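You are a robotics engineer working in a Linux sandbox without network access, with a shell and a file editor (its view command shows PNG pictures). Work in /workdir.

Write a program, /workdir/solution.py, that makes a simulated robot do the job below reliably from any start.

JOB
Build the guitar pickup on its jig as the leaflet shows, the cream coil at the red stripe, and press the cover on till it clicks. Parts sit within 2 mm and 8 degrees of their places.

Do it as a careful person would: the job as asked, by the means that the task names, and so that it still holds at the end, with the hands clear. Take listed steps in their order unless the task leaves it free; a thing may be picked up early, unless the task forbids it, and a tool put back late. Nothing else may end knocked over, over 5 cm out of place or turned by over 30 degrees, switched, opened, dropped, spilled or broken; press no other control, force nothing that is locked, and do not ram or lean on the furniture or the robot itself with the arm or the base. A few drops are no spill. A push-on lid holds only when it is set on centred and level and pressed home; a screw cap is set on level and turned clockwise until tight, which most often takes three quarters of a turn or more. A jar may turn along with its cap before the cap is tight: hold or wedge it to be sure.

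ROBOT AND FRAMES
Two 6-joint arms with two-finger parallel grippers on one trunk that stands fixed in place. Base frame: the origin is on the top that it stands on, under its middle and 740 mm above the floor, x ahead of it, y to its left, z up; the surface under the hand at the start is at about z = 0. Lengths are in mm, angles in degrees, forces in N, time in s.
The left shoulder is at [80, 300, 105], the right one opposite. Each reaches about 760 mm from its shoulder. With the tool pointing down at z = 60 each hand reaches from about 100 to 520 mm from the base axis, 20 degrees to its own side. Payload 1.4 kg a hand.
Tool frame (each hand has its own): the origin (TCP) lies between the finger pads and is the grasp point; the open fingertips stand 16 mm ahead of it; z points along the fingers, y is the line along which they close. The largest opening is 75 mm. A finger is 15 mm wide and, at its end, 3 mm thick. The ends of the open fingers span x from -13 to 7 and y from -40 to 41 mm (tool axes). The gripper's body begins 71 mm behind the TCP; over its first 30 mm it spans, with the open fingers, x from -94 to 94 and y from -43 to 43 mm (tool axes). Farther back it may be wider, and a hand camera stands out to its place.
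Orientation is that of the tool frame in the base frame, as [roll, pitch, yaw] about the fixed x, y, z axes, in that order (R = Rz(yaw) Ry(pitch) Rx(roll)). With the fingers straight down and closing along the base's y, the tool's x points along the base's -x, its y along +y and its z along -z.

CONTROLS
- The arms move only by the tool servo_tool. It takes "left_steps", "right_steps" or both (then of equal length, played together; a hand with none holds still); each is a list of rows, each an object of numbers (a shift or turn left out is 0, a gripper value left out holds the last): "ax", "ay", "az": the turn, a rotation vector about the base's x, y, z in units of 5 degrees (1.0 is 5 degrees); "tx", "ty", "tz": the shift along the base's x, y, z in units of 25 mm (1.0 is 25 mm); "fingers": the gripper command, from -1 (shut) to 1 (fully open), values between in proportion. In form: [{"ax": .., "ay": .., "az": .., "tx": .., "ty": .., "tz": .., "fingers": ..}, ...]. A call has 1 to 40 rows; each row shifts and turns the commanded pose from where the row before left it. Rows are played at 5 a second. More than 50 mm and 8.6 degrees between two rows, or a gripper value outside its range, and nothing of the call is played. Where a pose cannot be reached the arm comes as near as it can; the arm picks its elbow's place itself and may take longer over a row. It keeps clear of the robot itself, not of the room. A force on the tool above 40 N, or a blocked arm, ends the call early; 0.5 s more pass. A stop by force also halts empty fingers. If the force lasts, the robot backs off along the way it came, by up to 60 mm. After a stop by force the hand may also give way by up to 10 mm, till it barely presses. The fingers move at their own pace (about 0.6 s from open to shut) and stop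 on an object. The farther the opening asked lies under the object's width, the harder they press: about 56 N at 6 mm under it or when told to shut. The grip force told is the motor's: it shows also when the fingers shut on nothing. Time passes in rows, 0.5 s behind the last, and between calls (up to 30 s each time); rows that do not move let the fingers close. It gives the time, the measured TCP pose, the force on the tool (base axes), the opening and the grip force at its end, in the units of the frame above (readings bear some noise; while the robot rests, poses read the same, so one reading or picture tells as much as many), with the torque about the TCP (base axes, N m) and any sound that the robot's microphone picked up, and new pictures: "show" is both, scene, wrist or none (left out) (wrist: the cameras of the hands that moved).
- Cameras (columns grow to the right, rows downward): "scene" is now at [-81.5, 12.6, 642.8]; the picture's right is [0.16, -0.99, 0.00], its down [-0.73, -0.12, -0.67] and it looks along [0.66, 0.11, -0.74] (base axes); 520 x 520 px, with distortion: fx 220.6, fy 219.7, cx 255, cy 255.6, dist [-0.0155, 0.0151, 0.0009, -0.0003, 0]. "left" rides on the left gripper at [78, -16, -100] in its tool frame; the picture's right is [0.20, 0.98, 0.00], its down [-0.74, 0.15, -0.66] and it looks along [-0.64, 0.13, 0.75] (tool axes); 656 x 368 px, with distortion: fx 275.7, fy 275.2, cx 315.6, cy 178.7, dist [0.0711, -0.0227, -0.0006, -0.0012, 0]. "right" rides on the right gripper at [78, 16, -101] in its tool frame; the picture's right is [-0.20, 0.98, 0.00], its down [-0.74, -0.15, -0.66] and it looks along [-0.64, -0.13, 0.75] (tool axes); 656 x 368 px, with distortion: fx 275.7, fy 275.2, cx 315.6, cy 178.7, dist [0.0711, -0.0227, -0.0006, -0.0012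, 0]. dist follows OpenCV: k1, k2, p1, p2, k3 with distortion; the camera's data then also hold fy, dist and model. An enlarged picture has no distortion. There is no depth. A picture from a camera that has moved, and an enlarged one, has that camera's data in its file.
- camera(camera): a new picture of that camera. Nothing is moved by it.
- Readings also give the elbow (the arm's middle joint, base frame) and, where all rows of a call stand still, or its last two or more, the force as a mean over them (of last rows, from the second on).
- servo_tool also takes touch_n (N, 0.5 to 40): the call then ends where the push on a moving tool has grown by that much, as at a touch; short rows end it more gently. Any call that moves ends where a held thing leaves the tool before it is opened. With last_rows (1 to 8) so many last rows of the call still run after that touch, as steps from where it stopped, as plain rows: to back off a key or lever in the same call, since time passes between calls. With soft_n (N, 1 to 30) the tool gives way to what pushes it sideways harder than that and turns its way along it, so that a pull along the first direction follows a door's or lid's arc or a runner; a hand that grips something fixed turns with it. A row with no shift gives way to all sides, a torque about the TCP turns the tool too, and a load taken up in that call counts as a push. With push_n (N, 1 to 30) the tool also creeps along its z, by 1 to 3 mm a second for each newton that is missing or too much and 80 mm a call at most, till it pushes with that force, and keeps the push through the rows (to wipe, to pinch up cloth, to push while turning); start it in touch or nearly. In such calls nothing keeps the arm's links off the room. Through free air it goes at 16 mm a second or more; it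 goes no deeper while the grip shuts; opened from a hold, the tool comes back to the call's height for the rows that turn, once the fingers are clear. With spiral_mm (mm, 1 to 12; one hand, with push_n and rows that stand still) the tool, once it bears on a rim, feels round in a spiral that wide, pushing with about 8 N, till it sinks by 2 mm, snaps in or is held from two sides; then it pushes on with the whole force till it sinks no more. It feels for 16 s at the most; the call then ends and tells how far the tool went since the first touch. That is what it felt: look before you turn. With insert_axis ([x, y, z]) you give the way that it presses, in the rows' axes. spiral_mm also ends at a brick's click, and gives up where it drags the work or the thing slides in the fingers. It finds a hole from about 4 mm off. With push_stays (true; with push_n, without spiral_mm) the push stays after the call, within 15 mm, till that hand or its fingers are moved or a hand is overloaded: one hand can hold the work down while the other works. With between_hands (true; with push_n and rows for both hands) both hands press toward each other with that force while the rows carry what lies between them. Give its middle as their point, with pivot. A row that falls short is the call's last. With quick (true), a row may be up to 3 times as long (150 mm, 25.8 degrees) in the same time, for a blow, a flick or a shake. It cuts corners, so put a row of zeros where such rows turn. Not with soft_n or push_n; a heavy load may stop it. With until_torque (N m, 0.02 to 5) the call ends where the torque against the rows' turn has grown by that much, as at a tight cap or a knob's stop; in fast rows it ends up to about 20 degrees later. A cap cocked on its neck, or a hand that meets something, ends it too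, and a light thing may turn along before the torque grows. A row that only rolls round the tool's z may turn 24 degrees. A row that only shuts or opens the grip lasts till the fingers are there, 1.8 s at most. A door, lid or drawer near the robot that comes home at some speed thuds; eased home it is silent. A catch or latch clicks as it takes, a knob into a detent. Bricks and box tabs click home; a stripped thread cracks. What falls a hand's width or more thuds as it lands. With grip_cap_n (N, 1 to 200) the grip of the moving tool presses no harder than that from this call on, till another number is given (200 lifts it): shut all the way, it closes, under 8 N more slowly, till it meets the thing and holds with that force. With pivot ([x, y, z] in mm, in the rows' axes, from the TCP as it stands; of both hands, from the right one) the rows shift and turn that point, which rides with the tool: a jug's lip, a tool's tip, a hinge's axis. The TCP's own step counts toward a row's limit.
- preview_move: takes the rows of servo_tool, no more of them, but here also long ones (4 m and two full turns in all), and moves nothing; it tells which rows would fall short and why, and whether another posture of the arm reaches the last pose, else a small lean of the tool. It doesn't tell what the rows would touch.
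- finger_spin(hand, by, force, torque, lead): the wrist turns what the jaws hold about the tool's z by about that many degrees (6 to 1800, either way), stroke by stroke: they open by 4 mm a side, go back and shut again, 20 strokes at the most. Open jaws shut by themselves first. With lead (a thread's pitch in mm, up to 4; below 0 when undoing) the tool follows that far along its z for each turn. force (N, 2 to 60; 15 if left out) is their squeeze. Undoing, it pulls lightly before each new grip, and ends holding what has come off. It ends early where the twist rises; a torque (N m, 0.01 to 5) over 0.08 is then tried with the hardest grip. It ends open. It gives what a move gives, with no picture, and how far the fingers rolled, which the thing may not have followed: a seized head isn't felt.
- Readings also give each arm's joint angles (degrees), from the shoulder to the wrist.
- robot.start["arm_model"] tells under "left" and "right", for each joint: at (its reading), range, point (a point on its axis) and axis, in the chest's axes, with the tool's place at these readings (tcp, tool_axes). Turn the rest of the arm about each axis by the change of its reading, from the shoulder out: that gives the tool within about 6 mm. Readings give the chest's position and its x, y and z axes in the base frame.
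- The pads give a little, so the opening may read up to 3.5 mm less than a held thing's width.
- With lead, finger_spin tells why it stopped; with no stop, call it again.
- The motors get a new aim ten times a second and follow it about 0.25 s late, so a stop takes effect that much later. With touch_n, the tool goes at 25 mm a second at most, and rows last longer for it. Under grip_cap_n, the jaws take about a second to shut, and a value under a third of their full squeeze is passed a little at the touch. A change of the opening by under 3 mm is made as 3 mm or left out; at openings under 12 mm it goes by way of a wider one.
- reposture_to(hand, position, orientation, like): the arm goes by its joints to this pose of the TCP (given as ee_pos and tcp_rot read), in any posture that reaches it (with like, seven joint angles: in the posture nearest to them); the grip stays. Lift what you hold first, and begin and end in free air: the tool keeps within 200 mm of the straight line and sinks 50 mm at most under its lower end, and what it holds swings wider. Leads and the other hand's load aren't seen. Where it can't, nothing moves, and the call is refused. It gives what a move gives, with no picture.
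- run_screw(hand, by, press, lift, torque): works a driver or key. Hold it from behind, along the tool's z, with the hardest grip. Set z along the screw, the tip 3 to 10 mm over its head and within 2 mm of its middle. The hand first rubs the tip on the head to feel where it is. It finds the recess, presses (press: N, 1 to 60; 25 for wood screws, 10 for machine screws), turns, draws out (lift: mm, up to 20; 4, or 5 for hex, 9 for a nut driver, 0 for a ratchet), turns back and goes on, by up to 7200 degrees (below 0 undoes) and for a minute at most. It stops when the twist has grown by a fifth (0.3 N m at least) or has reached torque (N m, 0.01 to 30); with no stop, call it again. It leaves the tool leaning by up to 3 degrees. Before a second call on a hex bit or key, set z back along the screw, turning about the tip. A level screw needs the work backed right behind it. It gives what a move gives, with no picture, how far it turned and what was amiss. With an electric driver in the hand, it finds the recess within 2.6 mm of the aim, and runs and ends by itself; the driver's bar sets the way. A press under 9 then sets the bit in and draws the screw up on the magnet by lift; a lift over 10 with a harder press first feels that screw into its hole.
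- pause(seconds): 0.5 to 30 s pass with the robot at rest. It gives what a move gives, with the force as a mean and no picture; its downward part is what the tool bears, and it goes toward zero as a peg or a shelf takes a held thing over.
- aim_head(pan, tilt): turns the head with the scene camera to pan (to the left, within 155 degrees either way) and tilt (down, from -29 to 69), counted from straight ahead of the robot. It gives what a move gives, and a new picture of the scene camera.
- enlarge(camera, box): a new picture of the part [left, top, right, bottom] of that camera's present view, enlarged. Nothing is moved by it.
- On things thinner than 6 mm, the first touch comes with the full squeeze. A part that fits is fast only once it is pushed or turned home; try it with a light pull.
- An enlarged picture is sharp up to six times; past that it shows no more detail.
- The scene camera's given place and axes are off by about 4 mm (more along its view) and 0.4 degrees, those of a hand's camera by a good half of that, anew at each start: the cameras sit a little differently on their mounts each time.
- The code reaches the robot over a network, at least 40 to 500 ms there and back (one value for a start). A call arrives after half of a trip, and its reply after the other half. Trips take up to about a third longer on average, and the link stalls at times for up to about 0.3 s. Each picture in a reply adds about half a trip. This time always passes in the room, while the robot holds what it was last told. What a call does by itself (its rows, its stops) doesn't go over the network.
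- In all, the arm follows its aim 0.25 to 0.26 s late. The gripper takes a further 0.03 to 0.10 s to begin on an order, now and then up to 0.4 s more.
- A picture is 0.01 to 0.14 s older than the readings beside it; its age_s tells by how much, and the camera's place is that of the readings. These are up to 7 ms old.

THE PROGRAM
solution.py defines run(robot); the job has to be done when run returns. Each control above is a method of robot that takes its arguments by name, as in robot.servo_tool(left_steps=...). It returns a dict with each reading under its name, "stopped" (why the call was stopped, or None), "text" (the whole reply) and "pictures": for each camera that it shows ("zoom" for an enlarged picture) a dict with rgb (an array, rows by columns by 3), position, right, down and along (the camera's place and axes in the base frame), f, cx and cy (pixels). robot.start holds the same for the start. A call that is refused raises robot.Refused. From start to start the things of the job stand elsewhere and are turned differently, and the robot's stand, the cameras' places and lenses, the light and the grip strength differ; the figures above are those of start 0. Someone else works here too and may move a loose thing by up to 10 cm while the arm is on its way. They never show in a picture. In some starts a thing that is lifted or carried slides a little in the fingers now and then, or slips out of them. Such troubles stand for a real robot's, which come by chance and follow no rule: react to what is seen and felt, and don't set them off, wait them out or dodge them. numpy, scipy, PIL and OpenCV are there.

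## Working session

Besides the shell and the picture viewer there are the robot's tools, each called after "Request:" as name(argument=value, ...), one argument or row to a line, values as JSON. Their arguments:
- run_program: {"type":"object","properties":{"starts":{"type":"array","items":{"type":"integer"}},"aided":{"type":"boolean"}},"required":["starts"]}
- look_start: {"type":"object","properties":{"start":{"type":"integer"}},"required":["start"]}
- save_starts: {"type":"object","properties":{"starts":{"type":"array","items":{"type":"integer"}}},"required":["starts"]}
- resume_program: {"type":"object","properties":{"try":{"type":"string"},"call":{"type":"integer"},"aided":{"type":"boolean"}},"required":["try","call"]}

Start 0 reads:
t: 0.0
left_ee_pos: [397.6, 294.3, 115.7]
left_tcp_rot: [-179.4, -0.7, -179.8]
left_force: [0.0, -0.6, -0.4]
left_moment: [0.0, -0.01, 0.01]
left_grip_width: 75.1
left_finger_force: 0.0
left_joint angles: [0.6, 25.2, 0.0, 76.0, 79.5, 89.4, 0.8]
left_elbow: [191.8, 299.0, 344.1]
right_ee_pos: [398.0, -294.7, 122.7]
right_tcp_rot: [179.4, -1.0, 179.6]
right_force: [0.9, -0.7, 0.6]
right_moment: [-0.01, -0.03, -0.05]
right_grip_width: 75.1
right_finger_force: 0.1
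right_joint angles: [0.5, 25.8, 0.0, 73.6, 81.7, 89.4, 0.9]
right_elbow: [195.1, -298.8, 343.1]
chest position: [0.1, -0.1, 105.1]
chest axes: [[1.0, 0.0, 0.0], [0.0, 1.0, 0.0], [0.0, 0.0, 1.0]]
head pan, tilt: [9.1, 48.1]
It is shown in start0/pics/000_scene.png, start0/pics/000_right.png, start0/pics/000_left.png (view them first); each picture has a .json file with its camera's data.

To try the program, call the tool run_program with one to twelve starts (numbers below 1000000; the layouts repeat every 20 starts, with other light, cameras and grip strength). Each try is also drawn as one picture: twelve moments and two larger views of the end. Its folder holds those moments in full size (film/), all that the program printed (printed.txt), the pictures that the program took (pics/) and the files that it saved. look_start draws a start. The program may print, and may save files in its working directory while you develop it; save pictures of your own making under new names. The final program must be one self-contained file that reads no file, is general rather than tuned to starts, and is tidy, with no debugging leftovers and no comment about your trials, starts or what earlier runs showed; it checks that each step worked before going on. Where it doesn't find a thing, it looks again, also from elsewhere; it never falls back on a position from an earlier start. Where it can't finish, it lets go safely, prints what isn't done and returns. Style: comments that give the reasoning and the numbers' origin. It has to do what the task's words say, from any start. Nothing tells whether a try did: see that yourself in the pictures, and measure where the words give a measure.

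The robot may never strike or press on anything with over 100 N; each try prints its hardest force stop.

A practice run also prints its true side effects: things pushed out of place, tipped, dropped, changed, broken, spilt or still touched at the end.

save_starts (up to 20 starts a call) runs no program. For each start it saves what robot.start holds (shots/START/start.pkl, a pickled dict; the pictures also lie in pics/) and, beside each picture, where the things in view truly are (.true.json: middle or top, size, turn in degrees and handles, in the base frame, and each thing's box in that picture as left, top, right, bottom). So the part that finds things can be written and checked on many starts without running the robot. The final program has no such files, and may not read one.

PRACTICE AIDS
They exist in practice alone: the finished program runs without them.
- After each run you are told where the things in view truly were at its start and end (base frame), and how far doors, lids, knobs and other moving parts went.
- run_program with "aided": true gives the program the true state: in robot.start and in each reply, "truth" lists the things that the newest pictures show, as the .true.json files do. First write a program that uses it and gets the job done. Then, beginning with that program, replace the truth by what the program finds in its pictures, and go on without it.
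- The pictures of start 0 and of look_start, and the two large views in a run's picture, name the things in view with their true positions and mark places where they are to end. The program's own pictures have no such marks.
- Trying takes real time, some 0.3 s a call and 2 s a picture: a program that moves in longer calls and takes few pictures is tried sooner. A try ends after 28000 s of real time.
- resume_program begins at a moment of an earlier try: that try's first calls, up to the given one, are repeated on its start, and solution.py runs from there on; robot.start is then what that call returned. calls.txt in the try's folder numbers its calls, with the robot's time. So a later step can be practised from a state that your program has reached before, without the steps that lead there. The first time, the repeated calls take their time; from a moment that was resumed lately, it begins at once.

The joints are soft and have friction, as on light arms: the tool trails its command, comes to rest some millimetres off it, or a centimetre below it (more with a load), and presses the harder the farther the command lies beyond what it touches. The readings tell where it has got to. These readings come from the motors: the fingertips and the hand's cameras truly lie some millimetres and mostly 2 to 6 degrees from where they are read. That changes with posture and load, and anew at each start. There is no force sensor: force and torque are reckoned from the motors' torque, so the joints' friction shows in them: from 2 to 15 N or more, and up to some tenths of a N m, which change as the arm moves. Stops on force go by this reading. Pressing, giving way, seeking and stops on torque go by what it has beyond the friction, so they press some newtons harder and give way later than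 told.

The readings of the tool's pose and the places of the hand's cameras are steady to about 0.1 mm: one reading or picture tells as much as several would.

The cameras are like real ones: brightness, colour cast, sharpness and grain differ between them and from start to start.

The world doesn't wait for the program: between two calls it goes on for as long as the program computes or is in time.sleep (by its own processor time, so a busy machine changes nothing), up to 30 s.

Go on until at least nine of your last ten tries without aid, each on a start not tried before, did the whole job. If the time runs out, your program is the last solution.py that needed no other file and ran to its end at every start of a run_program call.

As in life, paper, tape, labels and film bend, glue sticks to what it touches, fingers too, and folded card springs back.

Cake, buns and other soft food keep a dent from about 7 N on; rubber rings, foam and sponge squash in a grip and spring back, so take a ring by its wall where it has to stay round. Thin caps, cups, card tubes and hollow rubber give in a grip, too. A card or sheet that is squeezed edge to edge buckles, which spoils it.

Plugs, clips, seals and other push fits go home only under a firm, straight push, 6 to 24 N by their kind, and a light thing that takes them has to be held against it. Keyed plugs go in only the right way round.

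```bash
cd /workdir; ls -laR . | head -50; cat start0/pics/*.json; nproc; free -g; python3 -V
```

```text
.:
total 16
drwxr-xr-x  4 agent agent 4096 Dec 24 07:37 .
drwxr-xr-x 22 root  root  4096 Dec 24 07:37 ..
drwxr-xr-x  2 agent agent 4096 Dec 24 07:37 pics
drwxr-xr-x  3 agent agent 4096 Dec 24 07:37 start0

./pics:
total 8
drwxr-xr-x 2 agent agent 4096 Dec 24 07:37 .
drwxr-xr-x 4 agent agent 4096 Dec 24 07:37 ..

./start0:
total 12
drwxr-xr-x 3 agent agent 4096 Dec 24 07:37 .
drwxr-xr-x 4 agent agent 4096 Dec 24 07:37 ..
drwxr-xr-x 2 agent agent 4096 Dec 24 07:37 pics

./start0/pics:
total 1136
drwxr-xr-x 2 agent agent   4096 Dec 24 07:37 .
drwxr-xr-x 3 agent agent   4096 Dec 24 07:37 ..
-rw-r--r-- 1 agent agent    275 Jan  1  1970 000_left.json
-rw-r--r-- 1 agent agent 367165 Jan  1  1970 000_left.png
-rw-r--r-- 1 agent agent    276 Jan  1  1970 000_right.json
-rw-r--r-- 1 agent agent 377841 Jan  1  1970 000_right.png
-rw-r--r-- 1 agent agent    272 Jan  1  1970 000_scene.json
-rw-r--r-- 1 agent agent 389847 Jan  1  1970 000_scene.png
{"position": [320.7, 279.3, 216.9], "right": [-0.2063, 0.9785, -0.007], "down": [0.7455, 0.1618, 0.6467], "along": [0.6338, 0.1282, -0.7627], "f": 275.7, "cx": 315.6, "cy": 178.7, "fy": 275.2, "dist": [0.0711, -0.0227, -0.0006, -0.0012, 0], "model": "radial", "age_s": 0.032}{"position": [322.3, -278.7, 225.1], "right": [0.209, 0.9778, 0.0073], "down": [0.7485, -0.1648, 0.6423], "along": [0.6293, -0.1289, -0.7664], "f": 275.7, "cx": 315.6, "cy": 178.7, "fy": 275.2, "dist": [0.0711, -0.0227, -0.0006, -0.0012, 0], "model": "radial", "age_s": 0.038}{"position": [-81.5, 12.6, 642.8], "right": [0.1589, -0.9873, 0.0], "down": [-0.7347, -0.1183, -0.668], "along": [0.6595, 0.1062, -0.7442], "f": 220.6, "cx": 255.0, "cy": 255.6, "fy": 219.7, "dist":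 [-0.0155, 0.0151, 0.0009, -0.0003, 0], "model": "radial", "age_s": 0.038}2
               total        used        free      shared  buff/cache   available
Mem:               3           0           3           0           0           3
Swap:              0           0           0
Python 3.13.15
```

View /workdir/start0/pics/000_scene.png

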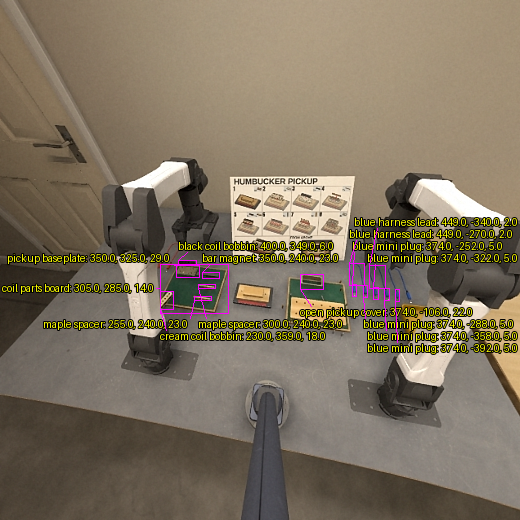

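View /workdir/start0/pics/000_right.png

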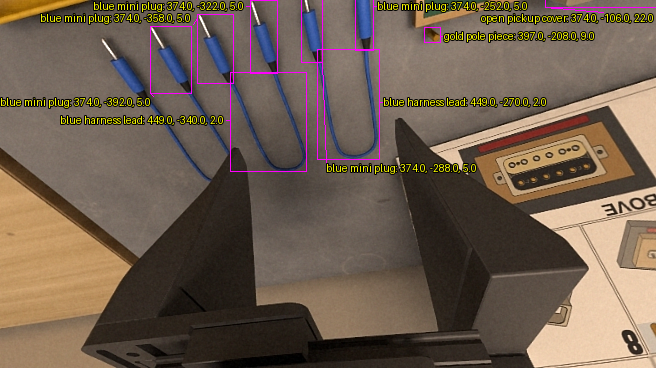

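View /workdir/start0/pics/000_left.png

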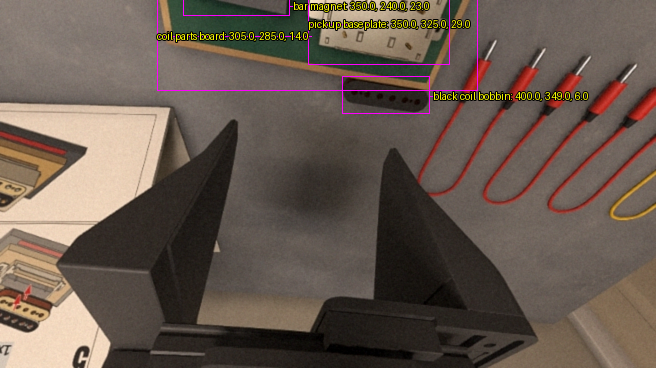

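Request:
save_starts(
  starts=[0,1,2,3,4,5,6,7,8,9,10,11,12,13,14,15,16,17,18,19],
)

```text
shots/0: start.pkl, pics/000_scene.true.json, pics/000_right.true.json, pics/000_left.true.json
shots/1: start.pkl, pics/000_scene.true.json, pics/000_right.true.json, pics/000_left.true.json
shots/2: start.pkl, pics/000_scene.true.json, pics/000_right.true.json, pics/000_left.true.json
shots/3: start.pkl, pics/000_scene.true.json, pics/000_right.true.json, pics/000_left.true.json
shots/4: start.pkl, pics/000_scene.true.json, pics/000_right.true.json, pics/000_left.true.json
shots/5: start.pkl, pics/000_scene.true.json, pics/000_right.true.json, pics/000_left.true.json
shots/6: start.pkl, pics/000_scene.true.json, pics/000_right.true.json, pics/000_left.true.json
shots/7: start.pkl, pics/000_scene.true.json, pics/000_right.true.json, pics/000_left.true.json
shots/8: start.pkl, pics/000_scene.true.json, pics/000_right.true.json, pics/000_left.true.json
shots/9: start.pkl, pics/000_scene.true.json, pics/000_right.true.json, pics/000_left.true.json
shots/10: start.pkl, pics/000_scene.true.json, pics/000_right.true.json, pics/000_left.true.json
shots/11: start.pkl, pics/000_scene.true.json, pics/000_right.true.json, pics/000_left.true.json
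shots/12: start.pkl, pics/000_scene.true.json, pics/000_right.true.json, pics/000_left.true.json
shots/13: start.pkl, pics/000_scene.true.json, pics/000_right.true.json, pics/000_left.true.json
shots/14: start.pkl, pics/000_scene.true.json, pics/000_right.true.json, pics/000_left.true.json
shots/15: start.pkl, pics/000_scene.true.json, pics/000_right.true.json, pics/000_left.true.json
shots/16: start.pkl, pics/000_scene.true.json, pics/000_right.true.json, pics/000_left.true.json
shots/17: start.pkl, pics/000_scene.true.json, pics/000_right.true.json, pics/000_left.true.json
shots/18: start.pkl, pics/000_scene.true.json, pics/000_right.true.json, pics/000_left.true.json
shots/19: start.pkl, pics/000_scene.true.json, pics/000_right.true.json, pics/000_left.true.json
```

```bash
cd /workdir; ls -R shots/0; for f in shots/0/pics/*.true.json; do echo $f; cat $f; echo; done; python3 -c "
import pickle
d=pickle.load(open('shots/0/start.pkl','rb'))
for k,v in d.items():
    if k=='pictures':
        for c,p in v.items(): print(c,{a:(b if a!='rgb' else b.shape) for a,b in p.items()})
    else: print(k,v)
"
```

```text
shots/0:
pics
start.pkl

shots/0/pics:
000_left.json
000_left.png
000_left.true.json
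000_right.json
000_right.png
000_right.true.json
000_scene.json
000_scene.png
000_scene.true.json
shots/0/pics/000_left.true.json
{"time_s": 0.0, "things": [{"name": "pickup baseplate", "centre": [350.0, 325.0, 29.0], "size": [86.0, 36.0, 21.0], "yaw": -90.0, "tilt": 0, "foot_top_z": [18.0, 40.0], "box": [308, -15, 449, 64]}, {"name": "bar magnet", "centre": [350.0, 240.0, 23.0], "size": [58.0, 12.0, 6.0], "yaw": -90.0, "tilt": 0, "foot_top_z": [20.0, 26.0], "box": [183, -15, 289, 15]}, {"name": "maple spacer", "centre": [300.0, 240.0, 23.0], "size": [56.0, 4.0, 6.0], "yaw": -90.0, "tilt": 0, "foot_top_z": [20.0, 26.0]}, {"name": "maple spacer", "centre": [255.0, 240.0, 23.0], "size": [56.0, 4.0, 6.0], "yaw": -90.0, "tilt": 0, "foot_top_z": [20.0, 26.0]}, {"name": "cream coil bobbin", "centre": [230.0, 359.0, 18.0], "size": [67.0, 17.0, 11.0], "yaw": -18.0, "tilt": 0, "foot_top_z": [12.0, 23.0]}, {"name": "black coil bobbin", "centre": [400.0, 349.0, 6.0], "size": [67.0, 17.0, 11.0], "yaw": -90.0, "tilt": 0, "foot_top_z": [0.0, 11.0], "box": [342, 76, 429, 113]}, {"name": "gold pole piece", "centre": [397.0, -208.0, 9.0], "size": [5.0, 5.0, 18.0], "yaw": -20.0, "tilt": 0, "foot_top_z": [0.0, 18.0]}, {"name": "open pickup cover", "centre": [374.0, -106.0, 22.0], "size": [71.0, 39.0, 20.0], "yaw": -91.0, "tilt": 0, "foot_top_z": [12.0, 32.0]}, {"name": "blue mini plug", "centre": [374.0, -288.0, 5.0], "size": [9.0, 9.0, 46.0], "yaw": 90.0, "tilt": 90, "foot_top_z": [0.0, 9.0]}, {"name": "blue mini plug", "centre": [374.0, -322.0, 5.0], "size": [9.0, 9.0, 46.0], "yaw": 90.0, "tilt": 90, "foot_top_z": [0.0, 9.0]}, {"name": "blue mini plug", "centre": [374.0, -252.0, 5.0], "size": [9.0, 9.0, 46.0], "yaw": 90.0, "tilt": 90, "foot_top_z": [0.0, 9.0]}, {"name": "blue harness lead",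 "centre": [449.0, -270.0, 2.0], "corners": [[395.0, -252.0, 5.0], [395.0, -288.0, 5.0], [491.0, -283.0, 2.0], [492.0, -255.0, 2.0]], "top_z": 5.0}, {"name": "blue mini plug", "centre": [374.0, -358.0, 5.0], "size": [9.0, 9.0, 46.0], "yaw": 90.0, "tilt": 90, "foot_top_z": [0.0, 9.0]}, {"name": "blue harness lead", "centre": [449.0, -340.0, 2.0], "corners": [[395.0, -322.0, 5.0], [395.0, -358.0, 5.0], [491.0, -353.0, 2.0], [492.0, -325.0, 2.0]], "top_z": 5.0}, {"name": "coil parts board", "centre": [305.0, 285.0, 14.0], "size": [190.0, 170.0, 28.0], "yaw": -90.0, "tilt": 0, "foot_top_z": [0.0, 28.0], "box": [157, -16, 477, 90]}, {"name": "blue mini plug", "centre": [374.0, -392.0, 5.0], "size": [9.0, 9.0, 46.0], "yaw": 90.0, "tilt": 90, "foot_top_z": [0.0, 9.0]}]}
shots/0/pics/000_right.true.json
{"time_s": 0.0, "things": [{"name": "pickup baseplate", "centre": [350.0, 325.0, 29.0], "size": [86.0, 36.0, 21.0], "yaw": -90.0, "tilt": 0, "foot_top_z": [18.0, 40.0]}, {"name": "bar magnet", "centre": [350.0, 240.0, 23.0], "size": [58.0, 12.0, 6.0], "yaw": -90.0, "tilt": 0, "foot_top_z": [20.0, 26.0]}, {"name": "maple spacer", "centre": [300.0, 240.0, 23.0], "size": [56.0, 4.0, 6.0], "yaw": -90.0, "tilt": 0, "foot_top_z": [20.0, 26.0]}, {"name": "maple spacer", "centre": [255.0, 240.0, 23.0], "size": [56.0, 4.0, 6.0], "yaw": -90.0, "tilt": 0, "foot_top_z": [20.0, 26.0]}, {"name": "cream coil bobbin", "centre": [230.0, 359.0, 18.0], "size": [67.0, 17.0, 11.0], "yaw": -18.0, "tilt": 0, "foot_top_z": [12.0, 23.0]}, {"name": "black coil bobbin", "centre": [400.0, 349.0, 6.0], "size": [67.0, 17.0, 11.0], "yaw": -90.0, "tilt": 0, "foot_top_z": [0.0, 11.0]}, {"name": "gold pole piece", "centre": [397.0, -208.0, 9.0], "size": [5.0, 5.0, 18.0], "yaw": -20.0, "tilt": 0, "foot_top_z": [0.0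, 18.0], "box": [424, 27, 440, 42]}, {"name": "open pickup cover", "centre": [374.0, -106.0, 22.0], "size": [71.0, 39.0, 20.0], "yaw": -91.0, "tilt": 0, "foot_top_z": [12.0, 32.0], "box": [545, -18, 661, 7]}, {"name": "blue mini plug", "centre": [374.0, -288.0, 5.0], "size": [9.0, 9.0, 46.0], "yaw": 90.0, "tilt": 90, "foot_top_z": [0.0, 9.0], "box": [301, -13, 322, 62]}, {"name": "blue mini plug", "centre": [374.0, -322.0, 5.0], "size": [9.0, 9.0, 46.0], "yaw": 90.0, "tilt": 90, "foot_top_z": [0.0, 9.0], "box": [250, 0, 277, 73]}, {"name": "blue mini plug", "centre": [374.0, -252.0, 5.0], "size": [9.0, 9.0, 46.0], "yaw": 90.0, "tilt": 90, "foot_top_z": [0.0, 9.0], "box": [355, -13, 373, 50]}, {"name": "blue harness lead", "centre": [449.0, -270.0, 2.0], "corners": [[395.0, -252.0, 5.0], [395.0, -288.0, 5.0], [491.0, -283.0, 2.0], [492.0, -255.0, 2.0]], "top_z": 5.0, "box": [317, 49, 379, 159]}, {"name": "blue mini plug", "centre": [374.0, -358.0, 5.0], "size": [9.0, 9.0, 46.0], "yaw": 90.0, "tilt": 90, "foot_top_z": [0.0, 9.0], "box": [197, 14, 233, 83]}, {"name": "blue harness lead", "centre": [449.0, -340.0, 2.0], "corners": [[395.0, -322.0, 5.0], [395.0, -358.0, 5.0], [491.0, -353.0, 2.0], [492.0, -325.0, 2.0]], "top_z": 5.0, "box": [230, 72, 306, 171]}, {"name": "coil parts board", "centre": [305.0, 285.0, 14.0], "size": [190.0, 170.0, 28.0], "yaw": -90.0, "tilt": 0, "foot_top_z": [0.0, 28.0]}, {"name": "blue mini plug", "centre": [374.0, -392.0, 5.0], "size": [9.0, 9.0, 46.0], "yaw": 90.0, "tilt": 90, "foot_top_z": [0.0, 9.0], "box": [150, 26, 191, 93]}]}
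shots/0/pics/000_scene.true.json
{"time_s": 0.0, "things": [{"name": "pickup baseplate", "centre": [350.0, 325.0, 29.0], "size": [86.0, 36.0, 21.0], "yaw": -90.0, "tilt": 0, "foot_top_z": [18.0, 40.0], "box": [176, 265, 199, 277]}, {"name": "bar magnet", "centre": [350.0, 240.0, 23.0], "size": [58.0, 12.0, 6.0], "yaw": -90.0, "tilt": 0, "foot_top_z": [20.0, 26.0], "box": [202, 272, 219, 278]}, {"name": "maple spacer", "centre": [300.0, 240.0, 23.0], "size": [56.0, 4.0, 6.0], "yaw": -90.0, "tilt": 0, "foot_top_z": [20.0, 26.0], "box": [198, 284, 215, 288]}, {"name": "maple spacer", "centre": [255.0, 240.0, 23.0], "size": [56.0, 4.0, 6.0], "yaw": -90.0, "tilt": 0, "foot_top_z": [20.0, 26.0], "box": [194, 296, 211, 300]}, {"name": "cream coil bobbin", "centre": [230.0, 359.0, 18.0], "size": [67.0, 17.0, 11.0], "yaw": -18.0, "tilt": 0, "foot_top_z": [12.0, 23.0], "box": [160, 291, 173, 309]}, {"name": "black coil bobbin", "centre": [400.0, 349.0, 6.0], "size": [67.0, 17.0, 11.0], "yaw": -90.0, "tilt": 0, "foot_top_z": [0.0, 11.0], "box": [178, 260, 196, 265]}, {"name": "gold pole piece", "centre": [397.0, -208.0, 9.0], "size": [5.0, 5.0, 18.0], "yaw": -20.0, "tilt": 0, "foot_top_z": [0.0, 18.0]}, {"name": "open pickup cover", "centre": [374.0, -106.0, 22.0], "size": [71.0, 39.0, 20.0], "yaw": -91.0, "tilt": 0, "foot_top_z": [12.0, 32.0], "box": [300, 274, 323, 289]}, {"name": "blue mini plug", "centre": [374.0, -288.0, 5.0], "size": [9.0, 9.0, 46.0], "yaw": 90.0, "tilt": 90, "foot_top_z": [0.0, 9.0], "box": [363, 285, 367, 297]}, {"name": "blue mini plug", "centre": [374.0, -322.0, 5.0], "size": [9.0, 9.0, 46.0], "yaw": 90.0, "tilt": 90, "foot_top_z": [0.0, 9.0], "box": [373, 287, 378, 299]}, {"name": "blue mini plug", "centre": [374.0, -252.0, 5.0], "size": [9.0, 9.0, 46.0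], "yaw": 90.0, "tilt": 90, "foot_top_z": [0.0, 9.0], "box": [352, 284, 356, 296]}, {"name": "blue harness lead", "centre": [449.0, -270.0, 2.0], "corners": [[395.0, -252.0, 5.0], [395.0, -288.0, 5.0], [491.0, -283.0, 2.0], [492.0, -255.0, 2.0]], "top_z": 5.0, "box": [349, 263, 364, 285]}, {"name": "blue mini plug", "centre": [374.0, -358.0, 5.0], "size": [9.0, 9.0, 46.0], "yaw": 90.0, "tilt": 90, "foot_top_z": [0.0, 9.0], "box": [384, 288, 389, 300]}, {"name": "blue harness lead", "centre": [449.0, -340.0, 2.0], "corners": [[395.0, -322.0, 5.0], [395.0, -358.0, 5.0], [491.0, -353.0, 2.0], [492.0, -325.0, 2.0]], "top_z": 5.0, "box": [369, 265, 385, 288]}, {"name": "coil parts board", "centre": [305.0, 285.0, 14.0], "size": [190.0, 170.0, 28.0], "yaw": -90.0, "tilt": 0, "foot_top_z": [0.0, 28.0], "box": [160, 264, 228, 313]}, {"name": "blue mini plug", "centre": [374.0, -392.0, 5.0], "size": [9.0, 9.0, 46.0], "yaw": 90.0, "tilt": 90, "foot_top_z": [0.0, 9.0], "box": [395, 289, 399, 301]}]}
stopped None
text t: 0.0
left_ee_pos: [397.6, 294.3, 115.7]
left_tcp_rot: [-179.4, -0.7, -179.8]
left_force: [0.0, -0.6, -0.4]
left_moment: [0.0, -0.01, 0.01]
left_grip_width: 75.1
left_finger_force: 0.0
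left_joint angles: [0.6, 25.2, 0.0, 76.0, 79.5, 89.4, 0.8]
left_elbow: [191.8, 299.0, 344.1]
right_ee_pos: [398.0, -294.7, 122.7]
right_tcp_rot: [179.4, -1.0, 179.6]
right_force: [0.9, -0.7, 0.6]
right_moment: [-0.01, -0.03, -0.05]
right_grip_width: 75.1
right_finger_force: 0.1
right_joint angles: [0.5, 25.8, 0.0, 73.6, 81.7, 89.4, 0.9]
right_elbow: [195.1, -298.8, 343.1]
chest position: [0.1, -0.1, 105.1]
chest axes: [[1.0, 0.0, 0.0], [0.0, 1.0, 0.0], [0.0, 0.0, 1.0]]
head pan, tilt: [9.1, 48.1]
t 0.0
left_ee_pos [397.6, 294.3, 115.7]
left_tcp_rot [-179.4, -0.7, -179.8]
left_force [0.0, -0.6, -0.4]
left_moment [0.0, -0.01, 0.01]
left_grip_width 75.1
left_finger_force 0.0
left_joint angles [0.6, 25.2, 0.0, 76.0, 79.5, 89.4, 0.8]
left_elbow [191.8, 299.0, 344.1]
right_ee_pos [398.0, -294.7, 122.7]
right_tcp_rot [179.4, -1.0, 179.6]
right_force [0.9, -0.7, 0.6]
right_moment [-0.01, -0.03, -0.05]
right_grip_width 75.1
right_finger_force 0.1
right_joint angles [0.5, 25.8, 0.0, 73.6, 81.7, 89.4, 0.9]
right_elbow [195.1, -298.8, 343.1]
chest position [0.1, -0.1, 105.1]
chest axes [[1.0, 0.0, 0.0], [0.0, 1.0, 0.0], [0.0, 0.0, 1.0]]
head pan, tilt [9.1, 48.1]
scene {'position': array([-81.5,  12.6, 642.8]), 'right': array([ 0.1589, -0.9873,  0.    ]), 'down': array([-0.7347, -0.1183, -0.668 ]), 'along': array([ 0.6595,  0.1062, -0.7442]), 'f': 220.6, 'cx': 255.0, 'cy': 255.6, 'fy': 219.7, 'dist': array([-0.0155,  0.0151,  0.0009, -0.0003,  0.    ]), 'model': 'radial', 'age_s': 0.038, 'rgb': (520, 520, 3)}
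right {'position': array([ 322.3, -278.7,  225.1]), 'right': array([0.209 , 0.9778, 0.0073]), 'down': array([ 0.7485, -0.1648,  0.6423]), 'along': array([ 0.6293, -0.1289, -0.7664]), 'f': 275.7, 'cx': 315.6, 'cy': 178.7, 'fy': 275.2, 'dist': array([ 0.0711, -0.0227, -0.0006, -0.0012,  0.    ]), 'model': 'radial', 'age_s': 0.038, 'rgb': (368, 656, 3)}
left {'position': array([320.7, 279.3, 216.9]), 'right': array([-0.2063,  0.9785, -0.007 ]), 'down': array([0.7455, 0.1618, 0.6467]), 'along': array([ 0.6338,  0.1282, -0.7627]), 'f': 275.7, 'cx': 315.6, 'cy': 178.7, 'fy': 275.2, 'dist': array([ 0.0711, -0.0227, -0.0006, -0.0012,  0.    ]), 'model': 'radial', 'age_s': 0.032, 'rgb': (368, 656, 3)}
arm_model {'left': {'at': [0.59, 25.2, 0.0, 75.95, 79.54, 89.39, 0.75], 'range': [[-148.0, 173.0], [-88.0, 118.0], [0.0, 0.0], [2.0, 175.0], [-88.0, 88.0], [2.0, 178.0], [-118.0, 118.0]], 'point': [[60.0, 300.0, -40.9], [80.0, 299.8, 0.0], [80.0, 299.8, 0.0], [192.4, 298.6, 238.9], [444.4, 296.0, 250.4], [483.0, 295.6, 175.9], [443.0, 295.7, 141.1]], 'axis': [[0.0, 0.0, -1.0], [0.0103, 0.9999, 0.0], [0.0, 0.0, 0.0], [0.0103, 0.9999, 0.0], [0.0103, 0.9999, 0.0], [0.9999, -0.0103, -0.012], [0.0121, 0.0106, 0.9999]], 'slides': [False, False, False, False, False, False, False], 'tcp': [397.5, 294.2, 10.7], 'tool_axes': [[-0.9999, -0.0028, 0.0121], [-0.0029, 0.9999, -0.0105], [-0.0121, -0.0106, -0.9999]]}, 'right': {'at': [0.48, 25.78, 0.0, 73.57, 81.66, 89.39, 0.87], 'range': [[-148.0, 173.0], [-88.0, 118.0], [0.0, 0.0], [2.0, 175.0], [-88.0, 88.0], [2.0, 178.0], [-118.0, 118.0]], 'point': [[60.0, -300.0, -40.9], [80.0, -299.8, 0.0], [80.0, -299.8, 0.0], [194.8, -298.9, 237.8], [446.3, -296.8, 257.1], [484.5, -296.5, 182.5], [444.4, -296.4, 147.9]], 'axis': [[0.0, 0.0, 1.0], [-0.0083, 1.0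, 0.0], [0.0, 0.0, 0.0], [-0.0083, 1.0, 0.0], [-0.0083, 1.0, 0.0], [-0.9998, -0.0083, 0.0177], [-0.0178, 0.0105, -0.9998]], 'slides': [False, False, False, False, False, False, False], 'tcp': [398.1, -294.8, 17.7], 'tool_axes': [[-0.9998, 0.0068, 0.0178], [0.007, 0.9999, 0.0104], [-0.0178, 0.0105, -0.9998]]}}
```

View /workdir/shots/0/pics/000_scene.png

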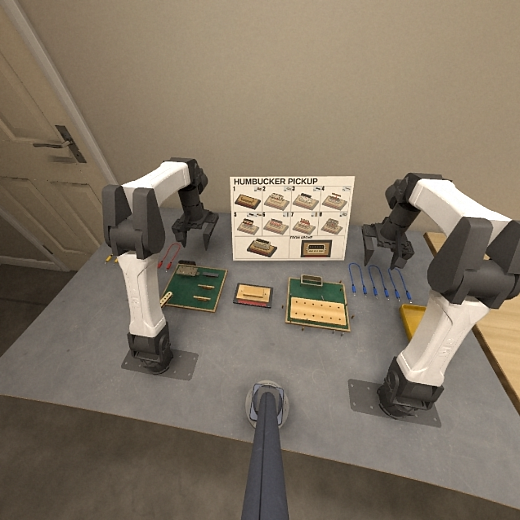

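```bash
cd /workdir; cat > solution.py <<'EOF'
import json
def run(robot):
    print(json.dumps(robot.start.get("truth"), indent=0))
    for box in ([225,170,360,270],[228,183,293,238],[288,183,353,238],[228,228,293,268],[288,228,353,268],[225,270,285,320],[150,250,235,320],[275,265,365,345]):
        r = robot.enlarge(camera="scene", box=box)
        print(r["text"])
        print({k:(v if k!="rgb" else v.shape) for k,v in r["pictures"]["zoom"].items()})
EOF
```

```text
(no output)
```

Request:
run_program(
  starts=[0],
  aided=true,
)

```text
start 0: the program ran to its end; ended at 2 s after 8 calls; force stops 0; side effects: none; picture: runs/002_start0/film.png
truly, at the start (base frame, mm): pickup baseplate middle [350.0, 325.0, 29.0], turned -90.0 degrees; bar magnet middle [350.0, 240.0, 23.0], turned -90.0 degrees; maple spacer middle [300.0, 240.0, 23.0], turned -90.0 degrees; maple spacer middle [255.0, 240.0, 23.0], turned -90.0 degrees; cream coil bobbin middle [230.0, 359.0, 18.0], turned -18.0 degrees; black coil bobbin middle [400.0, 349.0, 6.0], turned -90.0 degrees; gold pole piece middle [397.0, -208.0, 9.0], turned -20.0 degrees; open pickup cover middle [374.0, -106.0, 22.0], turned -91.0 degrees; blue mini plug middle [374.0, -288.0, 5.0], turned 90.0 degrees; blue mini plug middle [374.0, -322.0, 5.0], turned 90.0 degrees; blue mini plug middle [374.0, -252.0, 5.0], turned 90.0 degrees; blue harness lead middle [449.0, -270.0, 2.0]; blue mini plug middle [374.0, -358.0, 5.0], turned 90.0 degrees; blue harness lead middle [449.0, -340.0, 2.0]; coil parts board middle [305.0, 285.0, 14.0], turned -90.0 degrees; blue mini plug middle [374.0, -392.0, 5.0], turned 90.0 degrees
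truly, at the end (base frame, mm): pickup baseplate middle [350.0, 325.0, 29.0], turned -90.0 degrees; bar magnet middle [350.0, 240.0, 23.0], turned -90.0 degrees; maple spacer middle [300.0, 240.0, 23.0], turned -90.0 degrees; maple spacer middle [255.0, 240.0, 23.0], turned -90.0 degrees; cream coil bobbin middle [230.0, 359.0, 18.0], turned -18.0 degrees; black coil bobbin middle [400.0, 349.0, 6.0], turned -90.0 degrees; silver pole piece middle [309.0, -40.0, 21.0], turned -37.0 degrees; silver pole piece middle [208.0, -196.0, 9.0], turned -72.0 degrees; silver pole piece middle [212.0, -172.0, 9.0], turned -104.0 degrees; silver pole piece middle [319.0, -144.0, 14.0], turned 107.0 degrees; silver pole piece middle [230.0, -92.0, 21.0], turned -75.0 degrees; silver pole piece middle [304.0, -216.0, 21.0], turned 80.0 degrees; gold pole piece middle [207.0, -83.0, 9.0], turned 9.0 degrees; gold pole piece middle [358.0, -204.0, 21.0], turned -146.0 degrees; gold pole piece middle [223.0, -45.0, 21.0], turned 30.0 degrees; gold pole piece middle [269.0, -233.0, 9.0], turned 76.0 degrees

-392.0,
5.0
],
"size": [
9.0,
9.0,
46.0
],
"yaw": 90.0,
"tilt": 90,
"foot_top_z": [
0.0,
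9.0
]
}
]
3.83 times; it has an f, cx and cy of its own
{'position': array([-81.5,  12.6, 642.8]), 'right': array([ 0.1589, -0.9873,  0.    ]), 'down': array([-0.7347, -0.1183, -0.668 ]), 'along': array([ 0.6595,  0.1062, -0.7442]), 'f': 846.0, 'cx': 115.3, 'cy': 397.9, 'age_s': 0.048, 'rgb': (520, 520, 3)}
7.98 times; it has an f, cx and cy of its own
{'position': array([-81.5,  12.6, 642.8]), 'right': array([ 0.1589, -0.9873,  0.    ]), 'down': array([-0.7347, -0.1183, -0.668 ]), 'along': array([ 0.6595,  0.1062, -0.7442]), 'f': 1760.0, 'cx': 215.8, 'cy': 622.3, 'age_s': 0.038, 'rgb': (520, 520, 3)}
7.95 times; it has an f, cx and cy of its own
{'position': array([-81.5,  12.6, 642.8]), 'right': array([ 0.1589, -0.9873,  0.    ]), 'down': array([-0.7347, -0.1183, -0.668 ]), 'along': array([ 0.6595,  0.1062, -0.7442]), 'f': 1753.4, 'cx': -262.7, 'cy': 621.6, 'age_s': 0.052, 'rgb': (520, 520, 3)}
7.99 times; it has an f, cx and cy of its own
{'position': array([-81.5,  12.6, 642.8]), 'right': array([ 0.1589, -0.9873,  0.    ]), 'down': array([-0.7347, -0.1183, -0.668 ]), 'along': array([ 0.6595,  0.1062, -0.7442]), 'f': 1762.2, 'cx': 216.0, 'cy': 321.1, 'age_s': 0.042, 'rgb': (520, 520, 3)}
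7.97 times; it has an f, cx and cy of its own
{'position': array([-81.5,  12.6, 642.8]), 'right': array([ 0.1589, -0.9873,  0.    ]), 'down': array([-0.7347, -0.1183, -0.668 ]), 'along': array([ 0.6595,  0.1062, -0.7442]), 'f': 1757.7, 'cx': -263.4, 'cy': 321.3, 'age_s': 0.023, 'rgb': (520, 520, 3)}
8.67 times; it has an f, cx and cy of its own
{'position': array([-81.5,  12.6, 642.8]), 'right': array([ 0.1589, -0.9873,  0.    ]), 'down': array([-0.7347, -0.1183, -0.668 ]), 'along': array([ 0.6595,  0.1062, -0.7442]), 'f': 1911.5, 'cx': 259.9, 'cy': -82.8, 'age_s': 0.027, 'rgb': (520, 520, 3)}
6.10 times; it has an f, cx and cy of its own
{'position': array([-81.5,  12.6, 642.8]), 'right': array([ 0.1589, -0.9873,  0.    ]), 'down': array([-0.7347, -0.1183, -0.668 ]), 'along': array([ 0.6595,  0.1062, -0.7442]), 'f': 1345.3, 'cx': 641.9, 'cy': 79.7, 'age_s': 0.05, 'rgb': (520, 520, 3)}
5.75 times; it has an f, cx and cy of its own
{'position': array([-81.5,  12.6, 642.8]), 'right': array([ 0.1589, -0.9873,  0.    ]), 'down': array([-0.7347, -0.1183, -0.668 ]), 'along': array([ 0.6595,  0.1062, -0.7442]), 'f': 1268.5, 'cx': -115.1, 'cy': -26.0, 'age_s': 0.051, 'rgb': (520, 520, 3)}
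```

```bash
cd /workdir; ls -R runs/002_start0; cat runs/002_start0/calls.txt
```

```text
runs/002_start0:
calls.txt
film
film.png
pics
printed.txt
solution.py

runs/002_start0/film:
00_0s.png
01_0s.png
02_0s.png
03_0s.png
04_0s.png
05_0s.png
06_2s.png
07_2s.png
08_2s.png
09_2s.png
10_2s.png
11_2s.png

runs/002_start0/pics:
000_left.json
000_left.png
000_right.json
000_right.png
000_scene.json
000_scene.png
001_zoom.json
001_zoom.png
002_zoom.json
002_zoom.png
003_zoom.json
003_zoom.png
004_zoom.json
004_zoom.png
005_zoom.json
005_zoom.png
006_zoom.json
006_zoom.png
007_zoom.json
007_zoom.png
008_zoom.json
008_zoom.png
1 0.1 s enlarge
2 0.3 s enlarge
3 0.5 s enlarge
4 0.7 s enlarge
5 0.8 s enlarge
6 1.0 s enlarge
7 1.2 s enlarge
8 1.4 s enlarge
```

View /workdir/runs/002_start0/film.png

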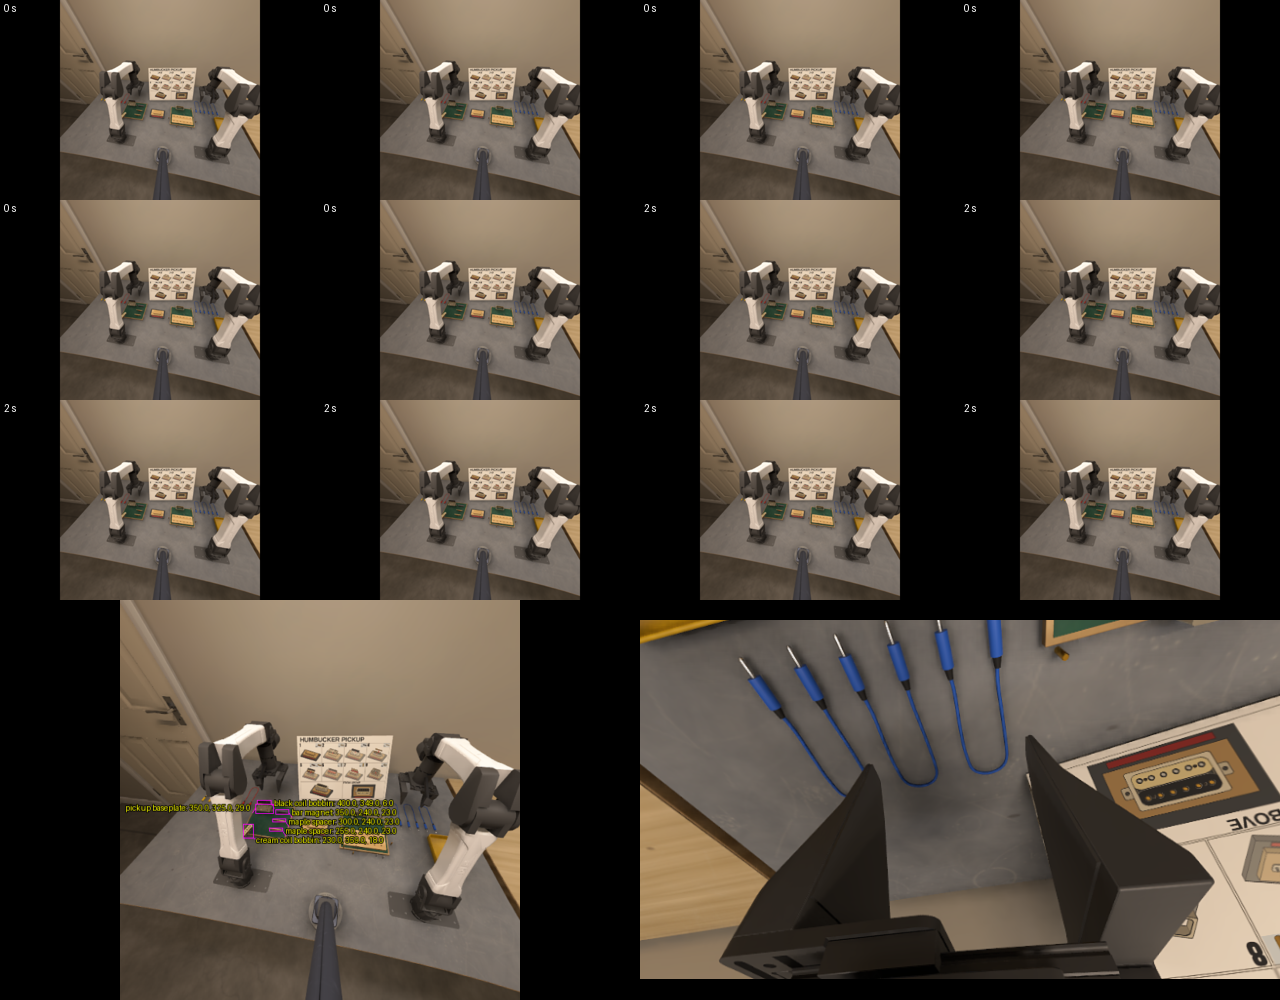

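```bash
cd /workdir; cat > tile.py <<'EOF'
import sys
from PIL import Image, ImageDraw
def tile(files, out, cols=2, scale=1.0, label=True):
    ims=[Image.open(f).convert('RGB') for f in files]
    if scale!=1: ims=[i.resize((int(i.width*scale),int(i.height*scale)),Image.LANCZOS) for i in ims]
    w=max(i.width for i in ims); h=max(i.height for i in ims)
    rows=(len(ims)+cols-1)//cols
    o=Image.new('RGB',(w*cols,h*rows))
    for k,i in enumerate(ims):
        o.paste(i,((k%cols)*w,(k//cols)*h))
        if label: ImageDraw.Draw(o).text(((k%cols)*w+3,(k//cols)*h+3),'/'.join(files[k].split('/')[-3:]).replace('/pics',''),fill=(255,255,0))
    o.save(out)
if __name__=='__main__':
    tile(sys.argv[4:],sys.argv[1],int(sys.argv[2]),float(sys.argv[3]))
EOF
python3 tile.py pics/t.png 2 1.4 runs/002_start0/pics/00[2-5]_zoom.png; python3 tile.py pics/t2.png 2 1.4 runs/002_start0/pics/00[1678]_zoom.png
```

```text
(no output)
```

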